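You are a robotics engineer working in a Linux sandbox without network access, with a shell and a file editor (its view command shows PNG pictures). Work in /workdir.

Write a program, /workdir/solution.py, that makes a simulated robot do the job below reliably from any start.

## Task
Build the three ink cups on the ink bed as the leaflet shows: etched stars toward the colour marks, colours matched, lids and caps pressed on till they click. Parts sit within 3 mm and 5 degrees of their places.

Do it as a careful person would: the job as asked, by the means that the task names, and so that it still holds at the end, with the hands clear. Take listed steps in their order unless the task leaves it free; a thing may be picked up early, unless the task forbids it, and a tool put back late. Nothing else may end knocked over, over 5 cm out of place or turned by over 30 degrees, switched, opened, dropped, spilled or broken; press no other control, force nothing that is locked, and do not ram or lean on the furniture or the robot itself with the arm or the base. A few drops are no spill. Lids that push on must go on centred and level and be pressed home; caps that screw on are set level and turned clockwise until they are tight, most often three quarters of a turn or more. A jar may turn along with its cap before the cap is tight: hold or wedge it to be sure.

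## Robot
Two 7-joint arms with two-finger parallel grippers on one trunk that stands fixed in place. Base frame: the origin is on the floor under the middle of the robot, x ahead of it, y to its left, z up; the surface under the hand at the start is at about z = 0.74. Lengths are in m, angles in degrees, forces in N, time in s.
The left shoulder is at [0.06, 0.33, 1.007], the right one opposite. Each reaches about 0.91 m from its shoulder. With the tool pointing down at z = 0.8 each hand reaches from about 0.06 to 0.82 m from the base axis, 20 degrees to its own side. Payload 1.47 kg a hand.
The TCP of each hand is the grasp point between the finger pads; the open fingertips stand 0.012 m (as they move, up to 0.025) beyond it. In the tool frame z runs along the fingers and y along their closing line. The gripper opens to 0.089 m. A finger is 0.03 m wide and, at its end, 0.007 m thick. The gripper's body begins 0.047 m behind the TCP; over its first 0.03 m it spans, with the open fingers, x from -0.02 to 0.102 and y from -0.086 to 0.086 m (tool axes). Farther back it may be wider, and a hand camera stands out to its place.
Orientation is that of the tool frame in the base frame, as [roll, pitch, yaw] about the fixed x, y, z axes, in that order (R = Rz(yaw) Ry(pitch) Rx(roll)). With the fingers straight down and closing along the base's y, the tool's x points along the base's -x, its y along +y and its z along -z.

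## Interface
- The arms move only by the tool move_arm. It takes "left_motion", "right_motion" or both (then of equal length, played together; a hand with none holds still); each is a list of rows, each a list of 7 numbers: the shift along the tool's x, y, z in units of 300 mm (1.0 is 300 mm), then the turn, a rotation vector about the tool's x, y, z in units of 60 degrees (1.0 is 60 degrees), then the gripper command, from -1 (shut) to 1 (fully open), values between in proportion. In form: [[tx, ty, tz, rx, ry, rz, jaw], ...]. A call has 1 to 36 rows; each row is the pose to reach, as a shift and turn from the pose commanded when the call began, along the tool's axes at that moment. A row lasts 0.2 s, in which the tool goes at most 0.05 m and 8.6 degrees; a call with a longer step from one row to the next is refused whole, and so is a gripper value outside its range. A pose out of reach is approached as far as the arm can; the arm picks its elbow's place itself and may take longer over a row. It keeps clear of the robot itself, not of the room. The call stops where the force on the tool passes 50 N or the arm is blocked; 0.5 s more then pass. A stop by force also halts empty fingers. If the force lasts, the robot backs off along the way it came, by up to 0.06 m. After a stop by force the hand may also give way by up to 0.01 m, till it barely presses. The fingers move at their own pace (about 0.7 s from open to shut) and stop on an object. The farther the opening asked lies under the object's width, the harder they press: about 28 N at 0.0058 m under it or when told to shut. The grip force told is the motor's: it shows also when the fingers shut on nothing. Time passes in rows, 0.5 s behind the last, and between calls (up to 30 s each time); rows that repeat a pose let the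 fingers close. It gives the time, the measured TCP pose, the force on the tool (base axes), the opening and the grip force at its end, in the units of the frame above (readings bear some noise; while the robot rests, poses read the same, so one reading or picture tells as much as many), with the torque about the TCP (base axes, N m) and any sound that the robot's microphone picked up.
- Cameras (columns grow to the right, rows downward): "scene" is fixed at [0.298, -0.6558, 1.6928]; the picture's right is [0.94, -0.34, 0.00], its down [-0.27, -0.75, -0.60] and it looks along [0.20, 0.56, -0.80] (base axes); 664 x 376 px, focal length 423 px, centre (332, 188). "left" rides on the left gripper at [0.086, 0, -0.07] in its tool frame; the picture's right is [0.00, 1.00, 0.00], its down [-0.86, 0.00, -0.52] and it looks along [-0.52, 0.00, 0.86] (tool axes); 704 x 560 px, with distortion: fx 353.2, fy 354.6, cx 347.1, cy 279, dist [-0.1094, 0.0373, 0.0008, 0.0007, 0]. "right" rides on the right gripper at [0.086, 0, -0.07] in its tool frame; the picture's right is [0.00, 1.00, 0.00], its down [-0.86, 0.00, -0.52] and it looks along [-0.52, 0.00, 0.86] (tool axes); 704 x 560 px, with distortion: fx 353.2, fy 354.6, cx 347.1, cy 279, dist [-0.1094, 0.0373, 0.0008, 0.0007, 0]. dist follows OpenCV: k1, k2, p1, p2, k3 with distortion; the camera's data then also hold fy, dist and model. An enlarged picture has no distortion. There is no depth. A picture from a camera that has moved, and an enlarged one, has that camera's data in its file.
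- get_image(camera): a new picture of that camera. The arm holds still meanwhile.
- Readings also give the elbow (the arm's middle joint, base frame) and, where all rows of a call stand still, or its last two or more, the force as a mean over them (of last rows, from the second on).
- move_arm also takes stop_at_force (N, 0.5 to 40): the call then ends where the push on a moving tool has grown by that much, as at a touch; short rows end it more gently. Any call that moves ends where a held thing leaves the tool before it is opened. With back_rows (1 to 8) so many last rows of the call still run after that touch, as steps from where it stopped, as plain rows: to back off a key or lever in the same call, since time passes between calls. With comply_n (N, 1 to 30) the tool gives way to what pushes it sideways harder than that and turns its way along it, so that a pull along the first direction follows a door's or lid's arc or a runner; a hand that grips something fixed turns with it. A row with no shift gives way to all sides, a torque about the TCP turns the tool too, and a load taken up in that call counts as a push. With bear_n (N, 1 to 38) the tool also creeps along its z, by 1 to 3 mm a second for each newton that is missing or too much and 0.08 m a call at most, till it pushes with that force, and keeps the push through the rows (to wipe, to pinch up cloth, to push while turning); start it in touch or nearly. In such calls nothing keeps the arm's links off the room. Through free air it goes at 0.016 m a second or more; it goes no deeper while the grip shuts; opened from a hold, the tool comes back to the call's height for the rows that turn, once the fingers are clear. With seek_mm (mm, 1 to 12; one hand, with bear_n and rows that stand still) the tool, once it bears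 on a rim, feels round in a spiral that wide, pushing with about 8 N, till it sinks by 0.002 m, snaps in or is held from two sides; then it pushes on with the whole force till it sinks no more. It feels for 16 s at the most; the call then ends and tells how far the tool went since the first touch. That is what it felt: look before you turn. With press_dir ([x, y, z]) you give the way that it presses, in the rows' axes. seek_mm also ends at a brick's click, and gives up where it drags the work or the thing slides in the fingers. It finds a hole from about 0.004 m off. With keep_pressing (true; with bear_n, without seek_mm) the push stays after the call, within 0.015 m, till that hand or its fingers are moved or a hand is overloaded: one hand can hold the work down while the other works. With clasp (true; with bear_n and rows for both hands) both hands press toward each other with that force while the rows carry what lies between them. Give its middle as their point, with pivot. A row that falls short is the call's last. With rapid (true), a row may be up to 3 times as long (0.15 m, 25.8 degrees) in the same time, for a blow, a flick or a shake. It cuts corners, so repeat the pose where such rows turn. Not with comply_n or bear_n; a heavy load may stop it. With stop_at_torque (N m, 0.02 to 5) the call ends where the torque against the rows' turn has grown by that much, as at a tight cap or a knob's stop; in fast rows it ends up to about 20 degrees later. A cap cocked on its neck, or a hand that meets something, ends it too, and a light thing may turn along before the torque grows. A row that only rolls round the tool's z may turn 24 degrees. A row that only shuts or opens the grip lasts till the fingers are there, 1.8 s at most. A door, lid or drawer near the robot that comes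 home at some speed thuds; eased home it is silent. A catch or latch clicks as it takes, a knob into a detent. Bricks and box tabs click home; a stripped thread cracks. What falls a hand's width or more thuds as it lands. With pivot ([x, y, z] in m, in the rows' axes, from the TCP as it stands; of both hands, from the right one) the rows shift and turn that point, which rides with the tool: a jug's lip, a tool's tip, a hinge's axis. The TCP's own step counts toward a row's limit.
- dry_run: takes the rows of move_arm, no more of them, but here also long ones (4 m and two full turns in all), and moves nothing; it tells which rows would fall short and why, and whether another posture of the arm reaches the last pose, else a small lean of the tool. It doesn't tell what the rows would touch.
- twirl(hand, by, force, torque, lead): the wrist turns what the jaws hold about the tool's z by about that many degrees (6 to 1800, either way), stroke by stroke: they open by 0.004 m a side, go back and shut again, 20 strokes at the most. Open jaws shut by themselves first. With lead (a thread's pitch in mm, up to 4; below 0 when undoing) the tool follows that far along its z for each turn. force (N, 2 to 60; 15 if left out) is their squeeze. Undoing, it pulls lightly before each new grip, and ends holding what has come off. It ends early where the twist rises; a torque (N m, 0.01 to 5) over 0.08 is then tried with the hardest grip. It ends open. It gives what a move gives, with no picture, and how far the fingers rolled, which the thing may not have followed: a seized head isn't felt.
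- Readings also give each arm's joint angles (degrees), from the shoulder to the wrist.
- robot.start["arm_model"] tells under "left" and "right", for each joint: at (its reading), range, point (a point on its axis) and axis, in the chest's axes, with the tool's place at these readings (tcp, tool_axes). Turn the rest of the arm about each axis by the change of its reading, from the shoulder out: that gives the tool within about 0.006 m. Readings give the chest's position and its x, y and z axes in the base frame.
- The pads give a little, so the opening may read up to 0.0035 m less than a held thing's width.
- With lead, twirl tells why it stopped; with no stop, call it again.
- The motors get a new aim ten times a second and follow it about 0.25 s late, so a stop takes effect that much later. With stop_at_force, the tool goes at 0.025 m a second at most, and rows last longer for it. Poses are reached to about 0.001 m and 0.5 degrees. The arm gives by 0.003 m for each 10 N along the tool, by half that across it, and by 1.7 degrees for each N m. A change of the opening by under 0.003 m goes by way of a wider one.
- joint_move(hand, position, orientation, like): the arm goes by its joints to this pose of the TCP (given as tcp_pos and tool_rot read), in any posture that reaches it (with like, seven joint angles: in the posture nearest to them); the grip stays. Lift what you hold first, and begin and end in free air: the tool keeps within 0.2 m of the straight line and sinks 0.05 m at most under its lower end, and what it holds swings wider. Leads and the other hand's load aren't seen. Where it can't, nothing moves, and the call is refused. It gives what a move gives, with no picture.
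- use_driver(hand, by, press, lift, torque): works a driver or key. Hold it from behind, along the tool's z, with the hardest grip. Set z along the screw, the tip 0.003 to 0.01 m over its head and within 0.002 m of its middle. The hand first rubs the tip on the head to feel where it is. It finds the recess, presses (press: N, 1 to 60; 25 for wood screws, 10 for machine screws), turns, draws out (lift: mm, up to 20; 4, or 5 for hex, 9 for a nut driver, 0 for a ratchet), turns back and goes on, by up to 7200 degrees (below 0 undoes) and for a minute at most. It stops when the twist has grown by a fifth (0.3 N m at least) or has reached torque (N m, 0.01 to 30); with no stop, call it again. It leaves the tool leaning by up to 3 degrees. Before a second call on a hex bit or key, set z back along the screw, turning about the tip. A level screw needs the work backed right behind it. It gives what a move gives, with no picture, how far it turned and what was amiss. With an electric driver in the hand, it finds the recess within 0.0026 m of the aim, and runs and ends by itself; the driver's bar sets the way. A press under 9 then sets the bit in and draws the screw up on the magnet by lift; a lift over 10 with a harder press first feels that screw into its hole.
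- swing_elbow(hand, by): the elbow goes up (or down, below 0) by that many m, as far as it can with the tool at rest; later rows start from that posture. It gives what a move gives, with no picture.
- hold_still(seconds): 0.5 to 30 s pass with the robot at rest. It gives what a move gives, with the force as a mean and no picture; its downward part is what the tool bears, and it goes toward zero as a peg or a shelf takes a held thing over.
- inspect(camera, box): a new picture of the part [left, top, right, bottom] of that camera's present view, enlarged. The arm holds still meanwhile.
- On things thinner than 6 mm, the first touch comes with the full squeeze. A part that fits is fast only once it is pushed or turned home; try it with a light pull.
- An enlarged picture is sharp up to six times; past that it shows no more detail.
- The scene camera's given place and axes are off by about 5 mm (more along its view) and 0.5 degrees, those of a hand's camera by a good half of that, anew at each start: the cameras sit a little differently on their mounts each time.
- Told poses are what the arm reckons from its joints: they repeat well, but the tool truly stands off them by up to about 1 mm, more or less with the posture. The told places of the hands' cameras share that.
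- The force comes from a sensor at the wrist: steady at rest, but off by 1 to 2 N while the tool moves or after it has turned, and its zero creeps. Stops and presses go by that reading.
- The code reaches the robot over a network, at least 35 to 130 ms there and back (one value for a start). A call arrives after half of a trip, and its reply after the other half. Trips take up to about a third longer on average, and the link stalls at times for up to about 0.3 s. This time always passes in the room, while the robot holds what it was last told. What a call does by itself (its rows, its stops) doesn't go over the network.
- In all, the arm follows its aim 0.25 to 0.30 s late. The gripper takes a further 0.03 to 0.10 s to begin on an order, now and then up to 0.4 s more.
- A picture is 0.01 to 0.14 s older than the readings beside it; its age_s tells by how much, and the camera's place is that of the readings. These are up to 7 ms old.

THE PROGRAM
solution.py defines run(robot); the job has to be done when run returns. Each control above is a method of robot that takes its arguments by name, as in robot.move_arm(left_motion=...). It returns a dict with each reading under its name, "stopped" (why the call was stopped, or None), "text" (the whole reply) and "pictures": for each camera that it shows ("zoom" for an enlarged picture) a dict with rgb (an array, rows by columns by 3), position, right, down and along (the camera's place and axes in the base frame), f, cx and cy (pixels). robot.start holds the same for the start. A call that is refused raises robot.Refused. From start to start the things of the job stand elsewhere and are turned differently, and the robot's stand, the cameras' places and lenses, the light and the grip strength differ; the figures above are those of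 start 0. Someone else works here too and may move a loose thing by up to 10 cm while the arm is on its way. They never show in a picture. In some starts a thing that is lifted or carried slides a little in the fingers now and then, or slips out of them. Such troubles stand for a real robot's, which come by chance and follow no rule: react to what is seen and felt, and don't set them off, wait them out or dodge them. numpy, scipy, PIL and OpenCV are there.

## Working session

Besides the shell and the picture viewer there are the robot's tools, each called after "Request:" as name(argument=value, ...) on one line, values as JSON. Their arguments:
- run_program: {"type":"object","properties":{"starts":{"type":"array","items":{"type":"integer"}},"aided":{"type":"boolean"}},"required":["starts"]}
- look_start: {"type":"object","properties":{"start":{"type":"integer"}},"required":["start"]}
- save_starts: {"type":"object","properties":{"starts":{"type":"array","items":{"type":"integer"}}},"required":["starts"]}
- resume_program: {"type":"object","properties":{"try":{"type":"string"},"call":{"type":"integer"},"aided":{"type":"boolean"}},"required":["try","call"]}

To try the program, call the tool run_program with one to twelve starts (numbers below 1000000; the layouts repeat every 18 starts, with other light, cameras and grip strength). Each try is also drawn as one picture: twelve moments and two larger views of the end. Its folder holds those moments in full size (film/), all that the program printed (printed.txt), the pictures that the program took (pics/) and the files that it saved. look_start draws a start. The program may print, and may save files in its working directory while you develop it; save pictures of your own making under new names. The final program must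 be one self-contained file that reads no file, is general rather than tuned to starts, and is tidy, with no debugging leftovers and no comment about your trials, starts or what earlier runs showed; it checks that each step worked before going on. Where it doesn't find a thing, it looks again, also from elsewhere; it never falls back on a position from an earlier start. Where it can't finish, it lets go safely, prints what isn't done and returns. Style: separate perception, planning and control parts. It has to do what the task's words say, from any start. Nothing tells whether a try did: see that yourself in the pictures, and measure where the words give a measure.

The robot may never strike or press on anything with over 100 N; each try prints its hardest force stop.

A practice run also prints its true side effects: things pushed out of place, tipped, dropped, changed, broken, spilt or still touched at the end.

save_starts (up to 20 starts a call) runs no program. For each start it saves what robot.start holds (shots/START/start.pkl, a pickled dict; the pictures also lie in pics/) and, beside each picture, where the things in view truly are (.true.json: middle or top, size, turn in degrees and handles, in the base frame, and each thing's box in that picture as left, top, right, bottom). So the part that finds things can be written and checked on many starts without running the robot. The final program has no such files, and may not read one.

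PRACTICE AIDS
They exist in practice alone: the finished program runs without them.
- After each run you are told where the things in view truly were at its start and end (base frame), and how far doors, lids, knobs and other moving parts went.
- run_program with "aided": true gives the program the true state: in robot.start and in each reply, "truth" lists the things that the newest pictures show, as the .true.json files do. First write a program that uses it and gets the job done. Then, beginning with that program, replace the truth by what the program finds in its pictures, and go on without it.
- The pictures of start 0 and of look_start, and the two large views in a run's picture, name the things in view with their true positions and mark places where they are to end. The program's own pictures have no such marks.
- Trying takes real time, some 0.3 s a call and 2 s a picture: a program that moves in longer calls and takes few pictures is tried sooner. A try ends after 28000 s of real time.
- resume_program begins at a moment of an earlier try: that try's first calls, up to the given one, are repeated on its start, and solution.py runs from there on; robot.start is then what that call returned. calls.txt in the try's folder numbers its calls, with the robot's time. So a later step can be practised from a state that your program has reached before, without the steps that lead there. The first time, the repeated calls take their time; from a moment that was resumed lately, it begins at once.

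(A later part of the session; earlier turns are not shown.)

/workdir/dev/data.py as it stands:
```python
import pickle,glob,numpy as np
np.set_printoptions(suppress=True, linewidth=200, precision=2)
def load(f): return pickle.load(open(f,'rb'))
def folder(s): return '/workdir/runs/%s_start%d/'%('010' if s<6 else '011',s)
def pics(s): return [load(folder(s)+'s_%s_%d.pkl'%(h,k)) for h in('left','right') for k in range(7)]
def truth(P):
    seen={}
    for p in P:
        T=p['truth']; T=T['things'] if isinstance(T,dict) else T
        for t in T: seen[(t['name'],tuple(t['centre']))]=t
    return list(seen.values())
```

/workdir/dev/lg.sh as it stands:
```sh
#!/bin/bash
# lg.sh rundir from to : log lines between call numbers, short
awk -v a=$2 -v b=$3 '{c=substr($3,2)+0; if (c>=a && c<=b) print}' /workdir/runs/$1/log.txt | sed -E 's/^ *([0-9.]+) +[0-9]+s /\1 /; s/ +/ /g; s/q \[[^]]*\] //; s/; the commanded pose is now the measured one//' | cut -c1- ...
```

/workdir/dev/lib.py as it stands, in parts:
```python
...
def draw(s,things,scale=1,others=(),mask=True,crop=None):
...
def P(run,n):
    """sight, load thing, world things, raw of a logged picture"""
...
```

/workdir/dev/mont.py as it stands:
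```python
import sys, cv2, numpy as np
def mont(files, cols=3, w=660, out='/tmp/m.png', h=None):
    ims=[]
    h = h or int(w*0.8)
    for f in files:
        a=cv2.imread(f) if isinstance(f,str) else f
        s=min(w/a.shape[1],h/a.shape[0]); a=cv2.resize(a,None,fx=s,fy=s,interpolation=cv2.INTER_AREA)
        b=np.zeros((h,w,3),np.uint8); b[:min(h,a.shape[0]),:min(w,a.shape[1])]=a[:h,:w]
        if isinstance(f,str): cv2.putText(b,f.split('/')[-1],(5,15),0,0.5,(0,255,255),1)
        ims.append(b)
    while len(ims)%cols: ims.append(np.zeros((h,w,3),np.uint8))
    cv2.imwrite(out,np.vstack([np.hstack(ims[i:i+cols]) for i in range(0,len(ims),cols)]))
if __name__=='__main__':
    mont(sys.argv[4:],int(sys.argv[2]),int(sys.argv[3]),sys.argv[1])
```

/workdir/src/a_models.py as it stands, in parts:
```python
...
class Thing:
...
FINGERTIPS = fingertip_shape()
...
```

```bash
cd /workdir; dev/lg.sh 022_start12 56 75 300 ; echo; dev/lg.sh 022_start13 42 75 330
```

```text
115.1 c56 r 4 [648.5 -88.7 864.8 -0. 0.3 -0.7] dev [-0.6 0.4 0.4] w67.6 F [-0.2 0.2 -0.3] e1143 dt1.3 
115.1 c57 picture 21
115.1 c57 seen plate [650.2 -86.4 754.9] 0.90 0.0 [-0.8 -0.6]
115.1 c57 SITS plate True [-1.1 -0.7 -1.1 -0.5 0.3 0.1] score 0.91 3.0
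115.1 c57 STEP the plate of the middle cup
115.1 c57 take plate [439.9 245.8 738.9] left cost 1.1 pick [439.9 245.8 763. 0.6 -0. -0. ] put [650.3 1.1 779. 0. -0. 0. ] 
119.4 c58 r 18 [ 348.8 -427.9 999.7 -0. 10. -0.2] dev [-1.3 1.2 -0.3] w67.6 F [-0.3 0.5 -0.3] e1226 dt4.3 
122.8 c59 l 14 [440. 245.7 849. 0.4 -0.2 0.1] dev [ 0.1 -0.1 1. ] w68.0 F [ 0.7 -0.3 1.7] e1303 dt3.4 
122.8 c60 picture 22
122.8 c60 seen plate [439.9 245.8 738.9] 0.92 -0.1 [0.6 0.3]
124.7 c61 l 6 [439.9 245.8 782.6 0.4 -0.2 0.1] dev [-0.5 -0.3 0.5] w68.0 F [ 0.9 -0.6 1.5] e1292 dt1.9 
126.7 c62 l 7 {'stop_at_force': 4.0} [440.6 246. 763.3 0.4 -0.2 0.1] dev [ 0.2 -0.1 0.7] w68.0 F [-0.3 -0.1 0.2] e1286 dt2.0 
128.2 c63 l 1 [440.5 246.1 763.3 0.4 0.2 -0.3] dev [ 0.1 -0. 0.7] w55.9 F [-1.2 0.8 1.9] e1286 dt1.5 
131.4 c64 l 14 [618.5 32.5 862.7 -0. -0.7 0.2] dev [-31.8 31.4 -1.3] w0.0 F [-1.4 -0.3 -0.9] e1197 dt3.2 STOP ['heard: thud', 'stopped in row 14 (left hand): the held thing left the tool'] SLIP plate [([0.542, 0.345, 0.745], 0), ([0.65, -0.088, 0.761], 0), ([0.532, 0.146, 0.754], 10)]
131.4 c64 PRINT the plate of the middle cup: the part slipped out of the fingers
134.0 c65 l 10 [458.6 244.2 894.3 -12.4 10.4 -0.1] dev [0.9 2.1 1.4] w88.9 F [-0.9 -0.3 0.3] e1300 dt2.6 
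134.0 c66 picture 23
134.0 c66 stock {'plate': 1} [('plate', [532.0, 144.0], 0.63)]
134.0 c66 take plate [531.6 143.7 738.9] left cost 0.9 pick [531.6 143.7 763. -1.9 0. 0. ] put [650.3 1.1 779. 0. -0. 0. ] 
136.7 c67 l 8 [532.8 145.4 849.2 -1.8 -0.1 0.1] dev [1.2 1.7 1.2] w67.6 F [0.3 0. 0.1] e1270 dt2.7 
136.7 c68 picture 24
136.7 c68 review plate [531.6 143.7 738.9] 0.35 0.7 [-0.6 1.6]
136.7 c68 stock {'plate': 1} [('plate', [532.0, 148.0], 0.38)]
136.7 c68 seen plate [531.7 148.3 738.9] 0.38 0.0 [ 0.1 -0. ]
139.1 c69 l 6 [532.6 149.3 782.8 2.4 0.2 0.1] dev [0.8 1. 0.1] w67.6 F [-0.3 0.1 -0.2] e1249 dt2.4 
141.1 c70 l 7 {'stop_at_force': 4.0} [532.1 147.9 763.1 2.4 0.2 0.1] dev [ 0.3 -0.4 -0.1] w67.6 F [ 0.6 -0.4 0. ] e1240 dt2.0 
142.5 c71 l 1 [531.9 148.9 763.5 2.3 0.3 -0.1] dev [0.1 0.6 0.3] w55.9 F [-0.4 -0.1 1.3] e1241 dt1.4 
145.9 c72 l 10 [650.5 1.6 865.7 -0. 0.3 -0.1] dev [0.2 0.5 1.7] w55.9 F [ 0. -0.2 -4. ] e1154 dt3.4 err [ 0.4 -0.4 -9.7] tilt 10
145.9 c73 picture 25
145.9 c73 held plate True 0.52 [-4. -0.1 -5.4 -0.1 8. 0.2]
145.9 c73 seat [ 0.7 0. 0. -0. 0. 0. ]
145.9 c73 PRINT the plate of the middle cup: the plate sits badly in the fingers
145.9 c73 PRINT Stopped: there is no room to set the plate down.
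151.8 c74 l 20 [350.1 428.8 999.8 -0.1 10.1 -0. ] dev [ 0.3 -0.1 -0.2] w55.9 F [ 0.1 0.1 -4.5] e1194 dt5.9 err [-1.9 -0.1 -4.6] tilt 20
151.8 c74 PRINT Not done: the plate of the left cup, the plate of the middle cup, the frame, the ring of the left cup, the ring of the middle cup, the ring of the right cup, the barrel of the left cup, the barrel of the middle cup, the barrel of the right cup, the core of the left cup, the core of t
151.8 c74 END

75.8 c42 r 15 [ 349.3 -429. 999.6 -0.3 10. 0. ] dev [-0.6 0. -0.4] w88.7 F [-0.6 -1.4 2.2] e1211 dt3.9 
75.8 c42 stock {'plate': 3, 'frame': 1, 'ring': 3, 'barrel': 3, 'core': 3, 'lid': 3, 'cap': 3, 'leaflet': 1} []
75.8 c42 bed [649.2 -0.3 755. 0. 0. -0. ] ['red', 'blue', 'yellow'] [('bed', [649.0, -0.0], 0.74), ('frame', [779.0, 17.0], 0.85), ('ring', [566.0, 497.0], 0.84), ('ring', [510.0, -38.0], 0.82), ('cap', [532.0, -222.0], 0.81), ('cap', [522.0, -362.0], 0.81), ('cap', [434.0, -357.0], 0.8), ('ring', [652.0, 221.0], 0.8), ('yellow 
75.8 c42 left mount [-0.7 -0. -3.5 -0.1 -0.1 0. ] shift [-0.2 -0.1 1. ] offset [-0. -0.4 0.1]
75.8 c42 right mount [ 2.2 1.7 -2.1 -0.1 -0.1 0. ] shift [ 0. -0.6 1. ] offset [ 0. 0.4 -0.1]
75.8 c42 STEP the plate of the right cup
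75.8 c42 take plate [499.9 141.5 739. ] right cost 1.0 pick [499.9 141.5 763.1 4.3 0. 0. ] put [649.2 -88.3 779.1 -0. -0. 0. ] 
90.6 c43 r 23 [499.9 141.8 848.5 4.4 0. 0.2] dev [0. 0.3 0.4] w68.0 F [ 0.1 -1.4 2.3] e1091 dt14.8 
90.6 c44 picture 19
90.6 c44 seen plate [499.9 141.5 739. ] 0.84 -0.0 [-0.3 0.2]
92.8 c45 r 6 [498.7 141.5 782.1 4.3 0. 0.2] dev [-0.9 -0.1 -0.2] w68.0 F [ 0.2 -1.4 2.4] e1065 dt2.2 
94.9 c46 r 7 {'stop_at_force': 4.0} [500. 142.1 763.3 4.3 0. 0.2] dev [0.4 0.5 0.5] w68.0 F [-0.2 -0.2 -0.4] e1056 dt2.1 
96.8 c47 r 1 [499.7 142. 763.1 4.4 -0. 0. ] dev [0.1 0.4 0.3] w56.0 F [-1.9 -0.4 3.3] e1056 dt1.9 
99.9 c48 r 12 [649.1 -86.8 867.8 0.1 0.2 0. ] dev [-0.1 1.6 3.7] w0.0 F [-0.3 -0.3 -0.7] e1104 dt3.1 STOP ['stopped in row 12 (right hand): the held thing left the tool'] SLIP plate [([0.451, 0.376, 0.745], 0), ([0.63, 0.328, 0.745], 0), ([0.645, -0.073, 0.765], 0)]
99.9 c48 PRINT the plate of the right cup: the part slipped out of the fingers
104.2 c49 r 18 [ 348.8 -428.1 1000.8 0.1 10. -0.1] dev [-1.1 0.9 0.8] w0.0 F [ 0. -0.2 -0.3] e1185 dt4.3 
107.9 c50 l 15 [515.2 135.4 892.8 -23.2 9.9 0.2] dev [-0.6 0.3 -0.2] w88.7 F [ 1.2 -1.9 0.3] e1295 dt3.7 
107.9 c51 picture 20
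107.9 c51 stock {'plate': 1} []
112.1 c52 l 14 [509.3 155.8 893. 56.6 9.8 -0.1] dev [ 0.1 -0.9 -0. ] w88.7 F [ 0.9 -1.7 0.3] e1291 dt4.2 
112.1 c53 picture 21
112.1 c53 stock {'plate': 1} []
118.1 c54 l 23 [ 495.7 125.4 892.7 -103.1 9.8 0.2] dev [ 0.1 0.5 -0.3] w88.7 F [ 0.8 -1.4 0. ] e1291 dt6.0 
118.1 c55 picture 22
118.1 c55 stock {'plate': 1} []
118.1 c55 FALLEN plate [499.6 142. 738.7] 13 None
118.1 c55 take plate [450. 376.4 739. ] left cost 2.4 pick [ 450.9 379.4 765.4 -106.4 10. 0. ] put [646. -88.3 781.4 -0. 10. 0. ] 
125.8 c56 l 11 [ 450.8 378.7 849.8 -106.5 10. -0.1] dev [-0. -0.7 -0.6] w68.0 F [ 0.6 -1.3 0. ] e1301 dt7.7 
125.8 c57 picture 23
125.8 c57 seen plate [450. 376.4 739. ] 0.69 0.0 [ 0.5 -0.8]
127.9 c58 l 6 [ 451.2 379. 785.6 -106.5 10. 0. ] dev [-0.1 0.4 0.7] w68.0 F [ 0.8 -1.2 0.1] e1284 dt2.1 
130.0 c59 l 7 {'stop_at_force': 4.0} [ 451.4 378.5 765.1 -106.5 10. 0. ] dev [ 0.1 -0.1 -0.3] w68.0 F [ 0.1 -0.1 0. ] e1275 dt2.1 
131.6 c60 l 1 [ 451.5 378.5 765.2 -106.5 10. 0. ] dev [ 0.2 -0.1 -0.2] w56.0 F [-1.5 -0.3 1.8] e1275 dt1.6 
134.6 c61 l 19 [536.7 161.3 866.3 -57.8 10. -0.3] dev [-98.8 249.6 -0.1] w0.0 F [ 1.2 -3.6 0.1] e1284 dt3.0 STOP ['heard: thud', 'stopped in row 12 (left hand): the held thing left the tool'] SLIP plate [([0.482, 0.303, 0.745], 0), ([0.63, 0.328, 0.745], 0), ([0.645, -0.073, 0.765], 0)]
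134.6 c61 PRINT the plate of the right cup: the part slipped out of the fingers
136.7 c62 l 7 [515.1 139.3 892.9 -23.1 10.2 0.1] dev [-0.7 4.2 -0.1] w88.7 F [ 0.5 -0.8 0. ] e1295 dt2.1 
137.8 c63 l 2 [515.6 134.8 892.6 -23.1 10.2 0.1] dev [-0.2 -0.3 -0.4] w88.7 F [ 0.5 -0.9 0. ] e1295 dt1.1 
137.8 c64 picture 24
137.8 c64 stock {'plate': 2} []
141.7 c65 l 13 [509. 156.5 893.1 56.7 9.9 0.4] dev [-0.2 -0.3 0.1] w88.7 F [ 0.6 -0.6 0.1] e1287 dt3.9 
141.7 c66 picture 25
141.7 c66 stock {'plate': 2} [('plate', [482.0, 303.0], 0.82)]
147.9 c67 l 24 [ 495.7 124.8 892.6 -103. 9.8 -0.2] dev [ 0.2 -0.1 -0.4] w88.7 F [0.1 0.1 0. ] e1290 dt6.2 
147.9 c68 picture 26
147.9 c68 stock {'plate': 1} []
147.9 c68 FALLEN plate [499.6 142. 738.7] 13 None
147.9 c68 take plate [481.8 302.9 739. ] left cost 2.1 pick [481.7 306. 765.4 -88.7 10. 0. ] put [646. -88.3 781.4 -0. 10. 0. ] 
153.8 c69 l 9 [482.4 306.7 850.3 -89. 10. 0. ] dev [ 0.7 0.6 -0.1] w68.0 F [ 0.2 -0.2 0. ] e1298 dt5.9 
153.8 c70 picture 27
153.8 c70 seen plate [481.8 302.9 739. ] 0.66 -0.1 [ 0.3 -0.4]
155.9 c71 l 6 [482.5 305.3 785.7 -89. 10. 0. ] dev [ 0.5 -0.4 0.2] w68.0 F [ 0.1 -0.3 0. ] e1276 dt2.1 
158.1 c72 l 7 {'stop_at_force': 4.0} [482.1 305.4 765.9 -88.5 10. 0. ] dev [ 0.1 -0.3 -0.1] w68.0 F [ 0.1 0. -0.1] e1267 dt2.2 
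159.8 c73 l 1 [482. 305.5 765.9 -88.6 10. 0.1] dev [-0. -0.2 -0.1] w56.0 F [ 0.1 0.1 -0.1] e1267 dt1.7 
162.0 c74 l 17 [511.4 221.8 866.1 -71.1 9.7 0. ] dev [-124.1 310.1 -0.3] w0.0 F [-0.7 -2.4 -0.4] e1294 dt2.2 STOP ['stopped in row 8 (left hand): the held thing left the tool'] SLIP plate [([0.482, 0.304, 0.745], 0), ([0.63, 0.328, 0.745], 0), ([0.645, -0.073, 0.765], 0)]
162.0 c74 PRINT the plate of the right cup: the part slipped out of the fingers
164.5 c75 l 9 [516.7 140.9 893.2 -22.8 9.9 0.2] dev [0.9 5.8 0.2] w88.7 F [ 0.7 -0.3 0. ] e1295 dt2.5 
```

```bash
cd /workdir; dev/lg.sh 022_start3 170 191 300 | grep -v picture; echo; dev/lg.sh 022_start13 165 176 400 | grep -v picture | cut -c1-330;  grep -E " c17[0-4] " runs/022_start13/log.txt | grep -o "q \[[^]]*\]"; grep -h UNWIND runs/022*/log.txt | cut -c1-330; for s in 5 7 11 14; do grep -h INSERTED runs/022_start$s/log.txt | sed -E 's/.*INSERTED //; s/ +/ /g; s/ True//; s/off \[ ?([^ ]+ [^ ]+) .*lean/\1 lean/' | tr '\n' ';'; echo; done
```

```text
305.6 c170 l 5 [733.5 376.6 816.5 -0.1 0. 0.1] dev [ 0.1 -0.6 -0.6] w61.6 F [0.8 0.4 0.4] e1129 dt1.8 
308.4 c171 l 11 {'stop_at_force': 4.0} [733.3 377.2 784. -0.1 0. 0.1] dev [-0.1 0. -0.1] w61.6 F [-0.1 -0.3 -0.1] e1117 dt2.8 
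310.1 c172 l 1 [733.5 377.3 784.4 -0.1 0. 0.2] dev [0.1 0.1 0.3] w50.0 F [-0.1 -0.2 -0.3] e1117 dt1.7 
313.3 c173 l 13 [669.6 99. 901.7 -20.2 -0.1 -0.2] dev [-0.2 -0.3 0.9] w50.0 F [-0.3 -0.2 -1. ] e1169 dt3.2 err [-0.4 -0.2 -0.7] tilt 0
313.3 c174 held blue barrel True 0.75 [ 0.2 0. -0. -0. -0.3 -0. ]
313.3 c174 seat [ 0.5 -0.3 0. -0. -0. -0.1]
313.3 c174 insert [670.1 99. 816. -20. 0.3 0. ]
315.3 c175 l 6 [669.9 99.7 834.5 -19.9 0.3 -0.2] dev [-0.1 0.6 0.4] w50.0 F [-0.2 -0.1 -1.3] e1153 dt2.0 err [ 0.3 -0.5 0.1] tilt 1
316.5 c176 l 3 {'stop_at_force': 4.0} [670.1 99.5 825.1 -19.9 0.3 -0.2] dev [ 0.1 0.4 -0.5] w50.0 F [ 0.2 0.1 -0.8] e1150 dt1.2 err [ 0.5 -0.6 -0.3] tilt 0
317.8 c177 l 5 {'stop_at_force': 4.0} [670.9 98.8 823.3 -19.9 0.4 -0.2] dev [ 0.9 0.2 10.2] w50.0 F [ 0.1 -0.1 -0.2] e1149 dt1.3 STOP err [ 0.3 -0.4 -0.1] tilt 1
320.0 c178 l 8 {'bear_n': 5} [670.9 98.5 823.2 -19.9 0.4 -0.3] dev [ 0.9 -0.5 -0.1] w50.0 F [-1.9 1.2 4.9] e1149 dt2.2 err [ 0.4 -0.7 -0.2] tilt 1
328.7 c179 l 3 {'bear_n': 7, 'seek_mm': 3} [669.2 101.2 818. -18.2 0.4 0.7] dev [-1.7 2.7 -5.2] w49.2 F [-0.3 -0.4 0.7] e1152 dt8.7 STOP ['the left tool went since the first touch: [-0.0016, 0.0028, -0.0052]', 'stopped in row 3 (left hand): it sank and bears again, or is held from two sides'] err [-
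330.9 c180 l 8 {'bear_n': 5} [669.4 101. 818. -18.1 0.5 0.8] dev [ 0.2 -0.2 0. ] w49.2 F [-1.7 0.3 3.4] e1152 dt2.2 err [ 0.1 -0.9 -2.4] tilt 8
330.9 c180 INSERTED barrel True off [-0.7 1.9 1.9 1.9 0.2 0.8] lean 0 (7.2, 1.9) dt 17.6
332.3 c181 l 1 [669.4 101.1 818. -18.2 0.5 0.8] dev [0. 0.1 0. ] w61.6 F [ 0.1 -0.1 -0.2] e1152 dt1.4 
333.6 c182 l 4 [669.4 101.1 901. -18.2 0.5 0.8] dev [ 0. 0. -2.] w61.6 F [0. 0. 0.] e1177 dt1.3 
333.6 c183 seen blue barrel [670.3 98.9 771.1] 0.44 -0.0 [-2.4 1.4]
333.6 c183 SITS blue barrel True [ 1.6 1. 4.1 -0. -4.8 -0. ] score 0.61 3.0
333.6 c183 STEP the barrel of the left cup
333.6 c183 take red barrel [726.4 573.3 739.1] left cost 1.2 pick [723.3 572.2 786. 20. 10. 0. ] put [666.5 187.8 818. -10. 10. 0. ] 
337.6 c184 l 16 [723.9 572.1 867.6 19.9 10. -0.1] dev [ 0.5 -0.1 -3.4] w61.6 F [-0.2 -0.2 -0.3] e1159 dt4.0 
338.6 c185 l 2 [723.6 572.4 871.7 19.9 10.1 -0.2] dev [0.2 0.2 0.7] w61.6 F [-0.1 0. -0.2] e1160 dt1.0 
338.6 c186 seen red barrel [726.4 573.3 739.1] 0.76 0.0 [0.1 0.1]
340.3 c187 l 5 [723.6 572.6 819.5 19.9 10.1 -0.2] dev [0.1 0.3 0.5] w61.6 F [-0.4 0.1 0. ] e1142 dt1.7 
343.3 c188 l 12 {'stop_at_force': 4.0} [723.4 572.3 785.9 19.9 10.1 -0.2] dev [-0.1 0. -0.1] w61.6 F [ 0.3 -0.3 0.2] e1130 dt3.0 
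345.0 c189 l 1 [723.3 572.5 786.1 20.1 10. 0.2] dev [-0.2 0.2 0.1] w49.2 F [ 0.5 -0.4 0. ] e1130 dt1.7 
346.9 c190 l 15 [712.4 515.8 899.7 15.9 9.8 0.1] dev [ 56.4 326.3 -3.3] w0.0 F [-1.3 0.1 -0.7] e1192 dt1.9 STOP ['stopped in row 7 (left hand): the held thing left the tool'] SLIP barrel [([0.703, 0.627, 0.765], 90), ([0.67, 0.101, 0.797], 8), ([0.67, 0.013, 0.793], 0)]
346.9 c190 PRINT the barrel of the left cup: the part slipped out of the fingers
348.3 c191 l 4 [744.7 580.1 913.6 20.1 10.3 0.1] dev [1.7 0.2 3.6] w88.7 F [-0.1 0.5 -0.2] e1142 dt1.4 

340.8 c165 r 6 [648.7 -88.5 794.6 0.1 0.4 0. ] dev [ 0.7 -0.4 0.1] w56.0 F [ 0.1 -0.1 -3.9] e1027 dt2.1 err [ 0.7 1.5 -0.9] tilt 0
342.1 c166 r 3 {'stop_at_force': 4.0} [648.4 -88.5 793.4 0.1 0.4 0. ] dev [ 0.4 -0.4 7.1] w56.0 F [-0.5 -0.2 -2.3] e1027 dt1.3 STOP err [ 0.4 0.5 -1.1] tilt 0
342.1 c166 INSERTED plate False off [ 0.4 -0.4 13.9 -0. -0.1 0. ] lean 0 dt 3.4
343.8 c167 r 5 [647.3 -88.1 864.3 0.1 0.4 0. ] dev [-0.2 -0. -0.2] w56.0 F [ 0.2 -0.3 -4.2] e1061 dt1.7 err [ 0.3 0.9 -1.2] tilt 0
343.8 c168 held plate True 0.87 [ 0.1 -0. -0.1 0. 0. -0. ]
343.8 c168 seat [ 0.1 -0.1 0. 0. 0. 0.1]
343.8 c168 insert [648.1 -88.4 779.4 0.2 0.4 -0. ]
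345.9 c169 r 6 [649. -88.9 797.5 0.2 0.4 -0.1] dev [ 0.8 -0.5 3.1] w56.0 F [ 0.3 -0.7 2.6] e1029 dt2.1 err [1.1 1.1 3.1] tilt 1
347.0 c170 r 2 [649. -89. 797.5 0.2 0.4 0. ] dev [ 0.8 -0.6 3.1] w56.0 F [-0.8 -1.1 6.9] e1029 dt1.1 err [1.1 1. 3.1] tilt 1
348.1 c171 r 2 [649. -89. 797.4 0.1 0.6 0. ] dev [ 0.8 -0.6 3. ] w56.0 F [-0.5 -1.6 10.2] e1029 dt1.1 err [1.2 1. 3. ] tilt 1
348.1 c171 PRINT the plate of the right cup: the hand fell short of its goal
352.8 c172 r 20 [ 411.5 -356.3 993.1 0.1 0.8 -0.1] dev [61.6 72.7 -6.9] w0.0 F [-0.7 -1.2 -0.1] e1118 dt4.7 STOP ['heard: thud', 'stopped in row 18 (right hand): the held thing left the tool'] SLIP plate [([0.372, -0.348, 0.746], 179), ([0.63, 0.328, 0.745], 0), ([0.645, -0.073, 0.765], 0)]
355.5 c173 UNWIND [-95.7, -73.6, 55.7, 130.4, 55.1, 102.7, -55.5] [-5.9, -43.4, -12.5, 149.6, -6.4, 63.7, -13.5] [ 350.2 -429. 999.6 0.1 9.9 0.1] nt angles: [-5.9, -43.4, -12.5, 149.6, -6.4, 63.7, -13.5]
359.4 c174 r 16 [ 478.8 -161.5 848.1 30.1 0.5 0.1] dev [ 0.2 -0.4 -0.3] w0.0 F [0.1 0.2 0. ] e1293 dt3.9 
359.4 c175 Traceback (most recent call last):
q [-113  -86   89   79   86   91  -12]
q [-113  -86   89   79   86   91  -12]
q [-96 -74  56 130  55 103 -56]
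q [ 14   6   8 131  -1  43  -8]
 355.5  453s c173   UNWIND [-95.7, -73.6, 55.7, 130.4, 55.1, 102.7, -55.5] [-5.9, -43.4, -12.5, 149.6, -6.4, 63.7, -13.5] [ 350.2 -429.   999.6    0.1    9.9    0.1] nt angles: [-5.9, -43.4, -12.5, 149.6, -6.4, 63.7, -13.5]
plate -0.1 -0.2 lean 10 (-0.4, -0.4) dt 4.9;plate 0.3 -0.5 lean 10 (2.0, -0.3) dt 7.6;plate 0.3 -0.4 lean 0 (0.1, 0.1) dt 4.8;frame 1.2 -0. lean 10 (5.0, -0.3) dt 7.2;ring 2.6 0.7 lean 0 (2.2, -1.5) dt 16.6;ring 1.3 -0.6 lean 10 (2.1, -0.2) dt 13.6;ring 0.7 -0.4 lean 0 (-0.4, -0.4) dt 4.4;barrel 2.3 -1.9 lean 0 (4.8, -1.3) dt 19.5;barrel 0.7 -0.5 lean 10 (0.2, 0.2) dt 5.5;barrel 0.4 -0.8 lean 0 (0.3, 0.3) dt 5.5;core 0.5 0. lean -0 (-1.2, -1.2) dt 7.1;core -0.2 -0.2 lean -0 (-0.4, -0.4) dt 7.4;core 0.5 -0.2 lean 0 (5.1, -1.0) dt 9.0;lid 3.4 -1.6 lean 10 dt 13.3;lid 1.7 1.1 lean 0 dt 23.9;lid 2.1 0.5 lean 0 dt 13.6;cap 0.7 -0.2 lean -0 dt 5.0;cap 0.6 -0.4 lean -0 dt 5.2;cap 0.4 -0.4 lean -0 dt 5.3;
plate 3.8 0.5 lean 10 (4.1, -1.3) dt 23.3;plate 0.2 -0.1 lean -0 (3.7, -0.1) dt 17.3;plate 0.4 -0.4 lean 1 (1.7, 1.5) dt 7.7;frame 0.4 0.5 lean 10 (0.5, 0.5) dt 5.5;ring -0. 0.5 lean 1 (-0.3, -0.3) dt 4.5;ring 0. -0. lean 0 (-0.2, -0.2) dt 4.9;ring 0.7 -0.4 lean 0 (-0.1, -0.1) dt 4.6;barrel 0.4 0.3 lean 1 (5.4, -0.2) dt 7.1;barrel 0.8 -2.6 lean 1 (5.6, -0.3) dt 14.1;barrel -0.2 -0.4 lean 20 (0.7, 0.7) dt 5.2;core 0.6 0.1 lean 10 (-0.3, -0.3) dt 7.2;core 0. 0.2 lean 10 (0.1, 0.1) dt 7.4;core 0.6 0.1 lean -0 (0.2, 0.2) dt 7.4;lid 0.5 -0.1 lean 11 dt 9.2;lid 1.2 0.2 lean -0 dt 11.1;lid 0.9 0.1 lean -0 dt 5.9;cap 0.8 0.6 lean 10 dt 5.4;cap 1.4 0.4 lean 10 dt 6.9;cap 0.9 0.1 lean 20 dt 5.6;
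plate 0.2 1.5 lean 11 (3.2, 0.0) dt 17.9;plate 0.3 -0. lean 10 (3.7, 0.2) dt 6.6;plate 0.3 -0.5 lean 28 (0.1, 0.1) dt 4.6;frame -0.3 0.4 lean 10 (-1.0, -1.0) dt 5.2;ring 1.2 -0. lean 10 (3.8, 0.0) dt 15.6;ring 0.3 -0.6 lean 1 (0.6, 0.6) dt 4.8;ring -1.9 0.1 lean 0 (3.9, 0.5) dt 15.0;barrel -0.3 3.3 lean 10 (6.1, 0.6) dt 12.4;barrel 0.6 -0.1 lean 0 (0.4, 0.4) dt 5.1;barrel -1.2 -1.5 lean 0 (7.3, 0.6) dt 12.3;core 0.2 0.6 lean 10 (0.6, 0.6) dt 7.5;core -0. 0.3 lean 10 (5.8, -0.1) dt 11.5;core -0.2 0.5 lean 10 (5.1, -0.7) dt 12.5;lid 0.7 1.1 lean 10 dt 11.1;lid 0.3 3.3 lean -0 dt 12.3;lid 0.6 3.7 lean 10 dt 12.2;cap 0.4 1.1 lean 10 dt 5.3;cap 2.7 4.2 lean 10 dt 40.5;cap 0.5 0.2 lean -0 dt 16.5;
plate -1.4 -2.3 lean -0 (3.5, -0.6) dt 15.7;plate 0.2 -0.8 lean 0 (4.0, -0.1) dt 6.8;plate -0.4 -0.1 lean -0 (4.8, 0.3) dt 14.9;frame 0.4 -1.5 lean 10 (13.6, -0.4) dt 22.4;ring -2.2 -3.6 lean 0 (3.8, -0.2) dt 16.2;ring 1.2 -2.3 lean 0 (3.9, 0.0) dt 15.1;ring 1.2 -0.2 lean 10 (0.2, 0.2) dt 4.7;barrel -1.4 -0.2 lean 10 (5.8, 0.1) dt 10.6;barrel 0.6 -0.4 lean 10 (0.2, 0.2) dt 5.2;barrel -0.2 -0.2 lean 20 (0.3, 0.3) dt 5.0;core 0.5 -2.2 lean 10 (7.5, 0.8) dt 12.9;core -1.1 -1. lean -0 (6.1, 0.0) dt 13.0;core 0.1 -2. lean 0 (6.1, -0.1) dt 13.5;lid -1.2 -3.6 lean 10 dt 13.7;lid -1.9 -1.1 lean -0 dt 11.8;lid -2.1 -3.6 lean -0 dt 13.9;cap -1.6 1.1 lean 10 dt 16.4;cap 0. -0.8 lean 10 dt 6.9;cap -1.7 -1.3 lean 20 dt 10.6;
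```

```bash
cd /workdir/dev; grep -h -E " bed \[| mount " ../runs/02[12]*/log.txt | sed -E "s/^.*c[0-9]+ //; s/ +/ /g; s/\['red.*\[\('bed', \[[^]]*\], ([0-9.]+)\).*/\1/; s/ -?0\. +-?0\. +-?0\. *\]/]/" | paste - - - | cut -c1-230; python3 - <<'E'
from lib import *
ims=[]
for n in (15,19):
    s,load,things,d=P('022_start9',20 if n==15 else 25)
    all_=things+([load] if load else [])
    ims.append(draw(s,all_[:1]+[Thing(FINGERTIPS,s.tool)]*0,1.3,all_))
mont(ims,2,ims[0].shape[1],'/tmp/m.png')
E
```

```text
bed [650.3 0.4 755.3 -0. 0. 0.1] 0.48	left mount [-0.6 1.4 -3.8 -0. -0.2 -0.2] shift [-0.7 0.5 1. ] offset [0. 0.5 0.1]	right mount [ 0. 1.8 0.9 -0.1 -0.4 -0.3] shift [-1. 0.6 0.5] offset [-0. -0.5 -0.1]
bed [700. -0.9 755.5 -0. 0. -0.1] 0.47	left mount [ 2.8 2.9 -3.7 -0. 0.2 0. ] shift [-0.9 -0.4 0.2] offset [0.6 0. 0.3]	right mount [ 1. 3.7 3.5 0. -0.2 -0.2] shift [-0.9 -1. -0.3] offset [-0.6 -0. -0.3]
bed [650.4 -0. 755.3] 0.45	left mount [-2. -1.8 -0.2 -0.2 0.2 -0.3] shift [-1.4 0.3 0.4] offset [0.4 0.2 0.4]	right mount [ 0.9 -4.4 1.2 -0.1 -0.4 0.3] shift [-1.6 0.7 -0.2] offset [-0.4 -0.2 -0.4]
bed [650.3 1.1 755.1] 0.66	left mount [ 4.3 -0.7 -6.2 0.2 -0.2 0.3] shift [-0.6 0.4 0.9] offset [ 0.1 -0.1 0.4]	right mount [ 1.9 0.2 -1.9 0.1 -0.2 -0.2] shift [-0.9 1. 0.3] offset [-0.1 0.1 -0.3]
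bed [ 649.9 -100.5 755.3] 0.69	left mount [ 5.6 -0.9 -8.4 0. 0.3 0.2] shift [-0.3 0.1 0. ] offset [-0.1 -0.3 0.1]	right mount [-1.3 -2.5 3.3 0.2 -0.1 0.2] shift [-0.6 -0.7 0.2] offset [ 0.1 0.3 -0.1]
bed [649.7 99.2 755.] 0.6	left mount [ 3. -0.3 -3. 0.2 0. -0.3] shift [-0.6 -0.3 1.2] offset [ 0.2 -0.2 0.1]	right mount [ 2.5 2.2 2.5 0.1 -0.2 -0.1] shift [-0.9 -0.8 0.4] offset [-0.2 0.2 -0.1]
bed [ 649.2 -100.1 755.1] 0.71	left mount [ 1.6 -2.7 -2.7 0.2 -0. -0.2] shift [-0.1 0.3 0.8] offset [-0.5 0.2 -0. ]	right mount [ 2.3 -1.1 -8.8 0.2 0. 0.2] shift [0.2 0.6 0.9] offset [ 0.5 -0.2 0. ]
bed [649.4 0.3 754.9 0. 0. 0.1] 0.62	left mount [ 5. 1. -4.7 0.1 -0.1 0.2] shift [-0.1 0.1 0.8] offset [-0.3 0. 0.1]	right mount [-0. -0.4 -4.6 -0.2 -0.1 -0. ] shift [ 0.3 -0.4 0.4] offset [ 0.3 -0. -0.1]
bed [649.4 0.2 755.] 0.64	left mount [-2.7 -0.8 0.6 0.4 -0.2 -0. ] shift [-0.6 0.1 0.6] offset [-0. 0. 0.3]	right mount [-0.7 2.5 -2.2 -0. -0.3 -0.3] shift [-0. -1.3 0.6] offset [ 0. -0. -0.3]
bed [650.3 1.1 754.9] 0.7	left mount [ 4.3 -0.7 -6.2 0.2 -0.2 0.2] shift [-0.3 0.3 0.8] offset [ 0.1 -0. 0.2]	right mount [ 1.9 0.2 -1.9 0.1 -0.1 -0.1] shift [-1.2 1. 0.6] offset [-0.1 0. -0.2]
bed [649.2 -0.3 755.] 0.74	left mount [-0.7 -0. -3.5 -0.1 -0.1 0. ] shift [-0.2 -0.1 1. ] offset [-0. -0.4 0.1]	right mount [ 2.2 1.7 -2.1 -0.1 -0.1 0. ] shift [ 0. -0.6 1. ] offset [ 0. 0.4 -0.1]
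bed [650. 0.4 754.3] 0.44	left mount [-0.8 1. 1.4 -0.4 0.3 0.1] shift [-0.9 0.1 1.5] offset [ 0.4 -0.7 0.1]	right mount [ 3.1 -0.4 -4.7 -0.2 -0.1 -0.2] shift [-1.5 0.9 0.9] offset [-0.4 0.7 -0.1]
bed [649.8 99.2 755.1] 0.58	left mount [ 3. -0.3 -3.1 0.2 0. -0.3] shift [-0.5 -0.4 1.1] offset [ 0.2 -0.2 0.2]	right mount [ 2.5 2.1 2.5 0.1 -0.2 -0.1] shift [-0.8 -0.8 0.3] offset [-0.2 0.2 -0.2]
bed [ 649.2 -100.1 755.1] 0.71	left mount [ 1.6 -2.7 -2.7 0.2 -0. -0.3] shift [-0.1 0.4 0.7] offset [-0.6 0.2 -0.1]	right mount [ 2.3 -1.1 -8.8 0.2 -0. 0.1] shift [0.3 0.7 0.9] offset [ 0.6 -0.2 0.1]
bed [649.4 0.2 754.7] 0.63	left mount [ 5. 1. -4.8 0.1 -0.2 0.2] shift [-0.1 0. 0.9] offset [-0.2 -0.2 0. ]	right mount [-0. -0.4 -4.6 -0.2 -0.1 0. ] shift [ 0.3 -0.1 0.6] offset [ 0.2 0.2 -0. ]
bed [648. -99.7 753.8] 0.57	left mount [ 2.3 -2.2 -6.9 -0. 0.2 -0.1] shift [-0.6 0.1 1.7] offset [-0.9 -0.1 -0.2]	right mount [-1.1 -0.6 -0.4 -0.2 0.1 0.1] shift [0. 0.3 0.4] offset [0.9 0.1 0.2]
```

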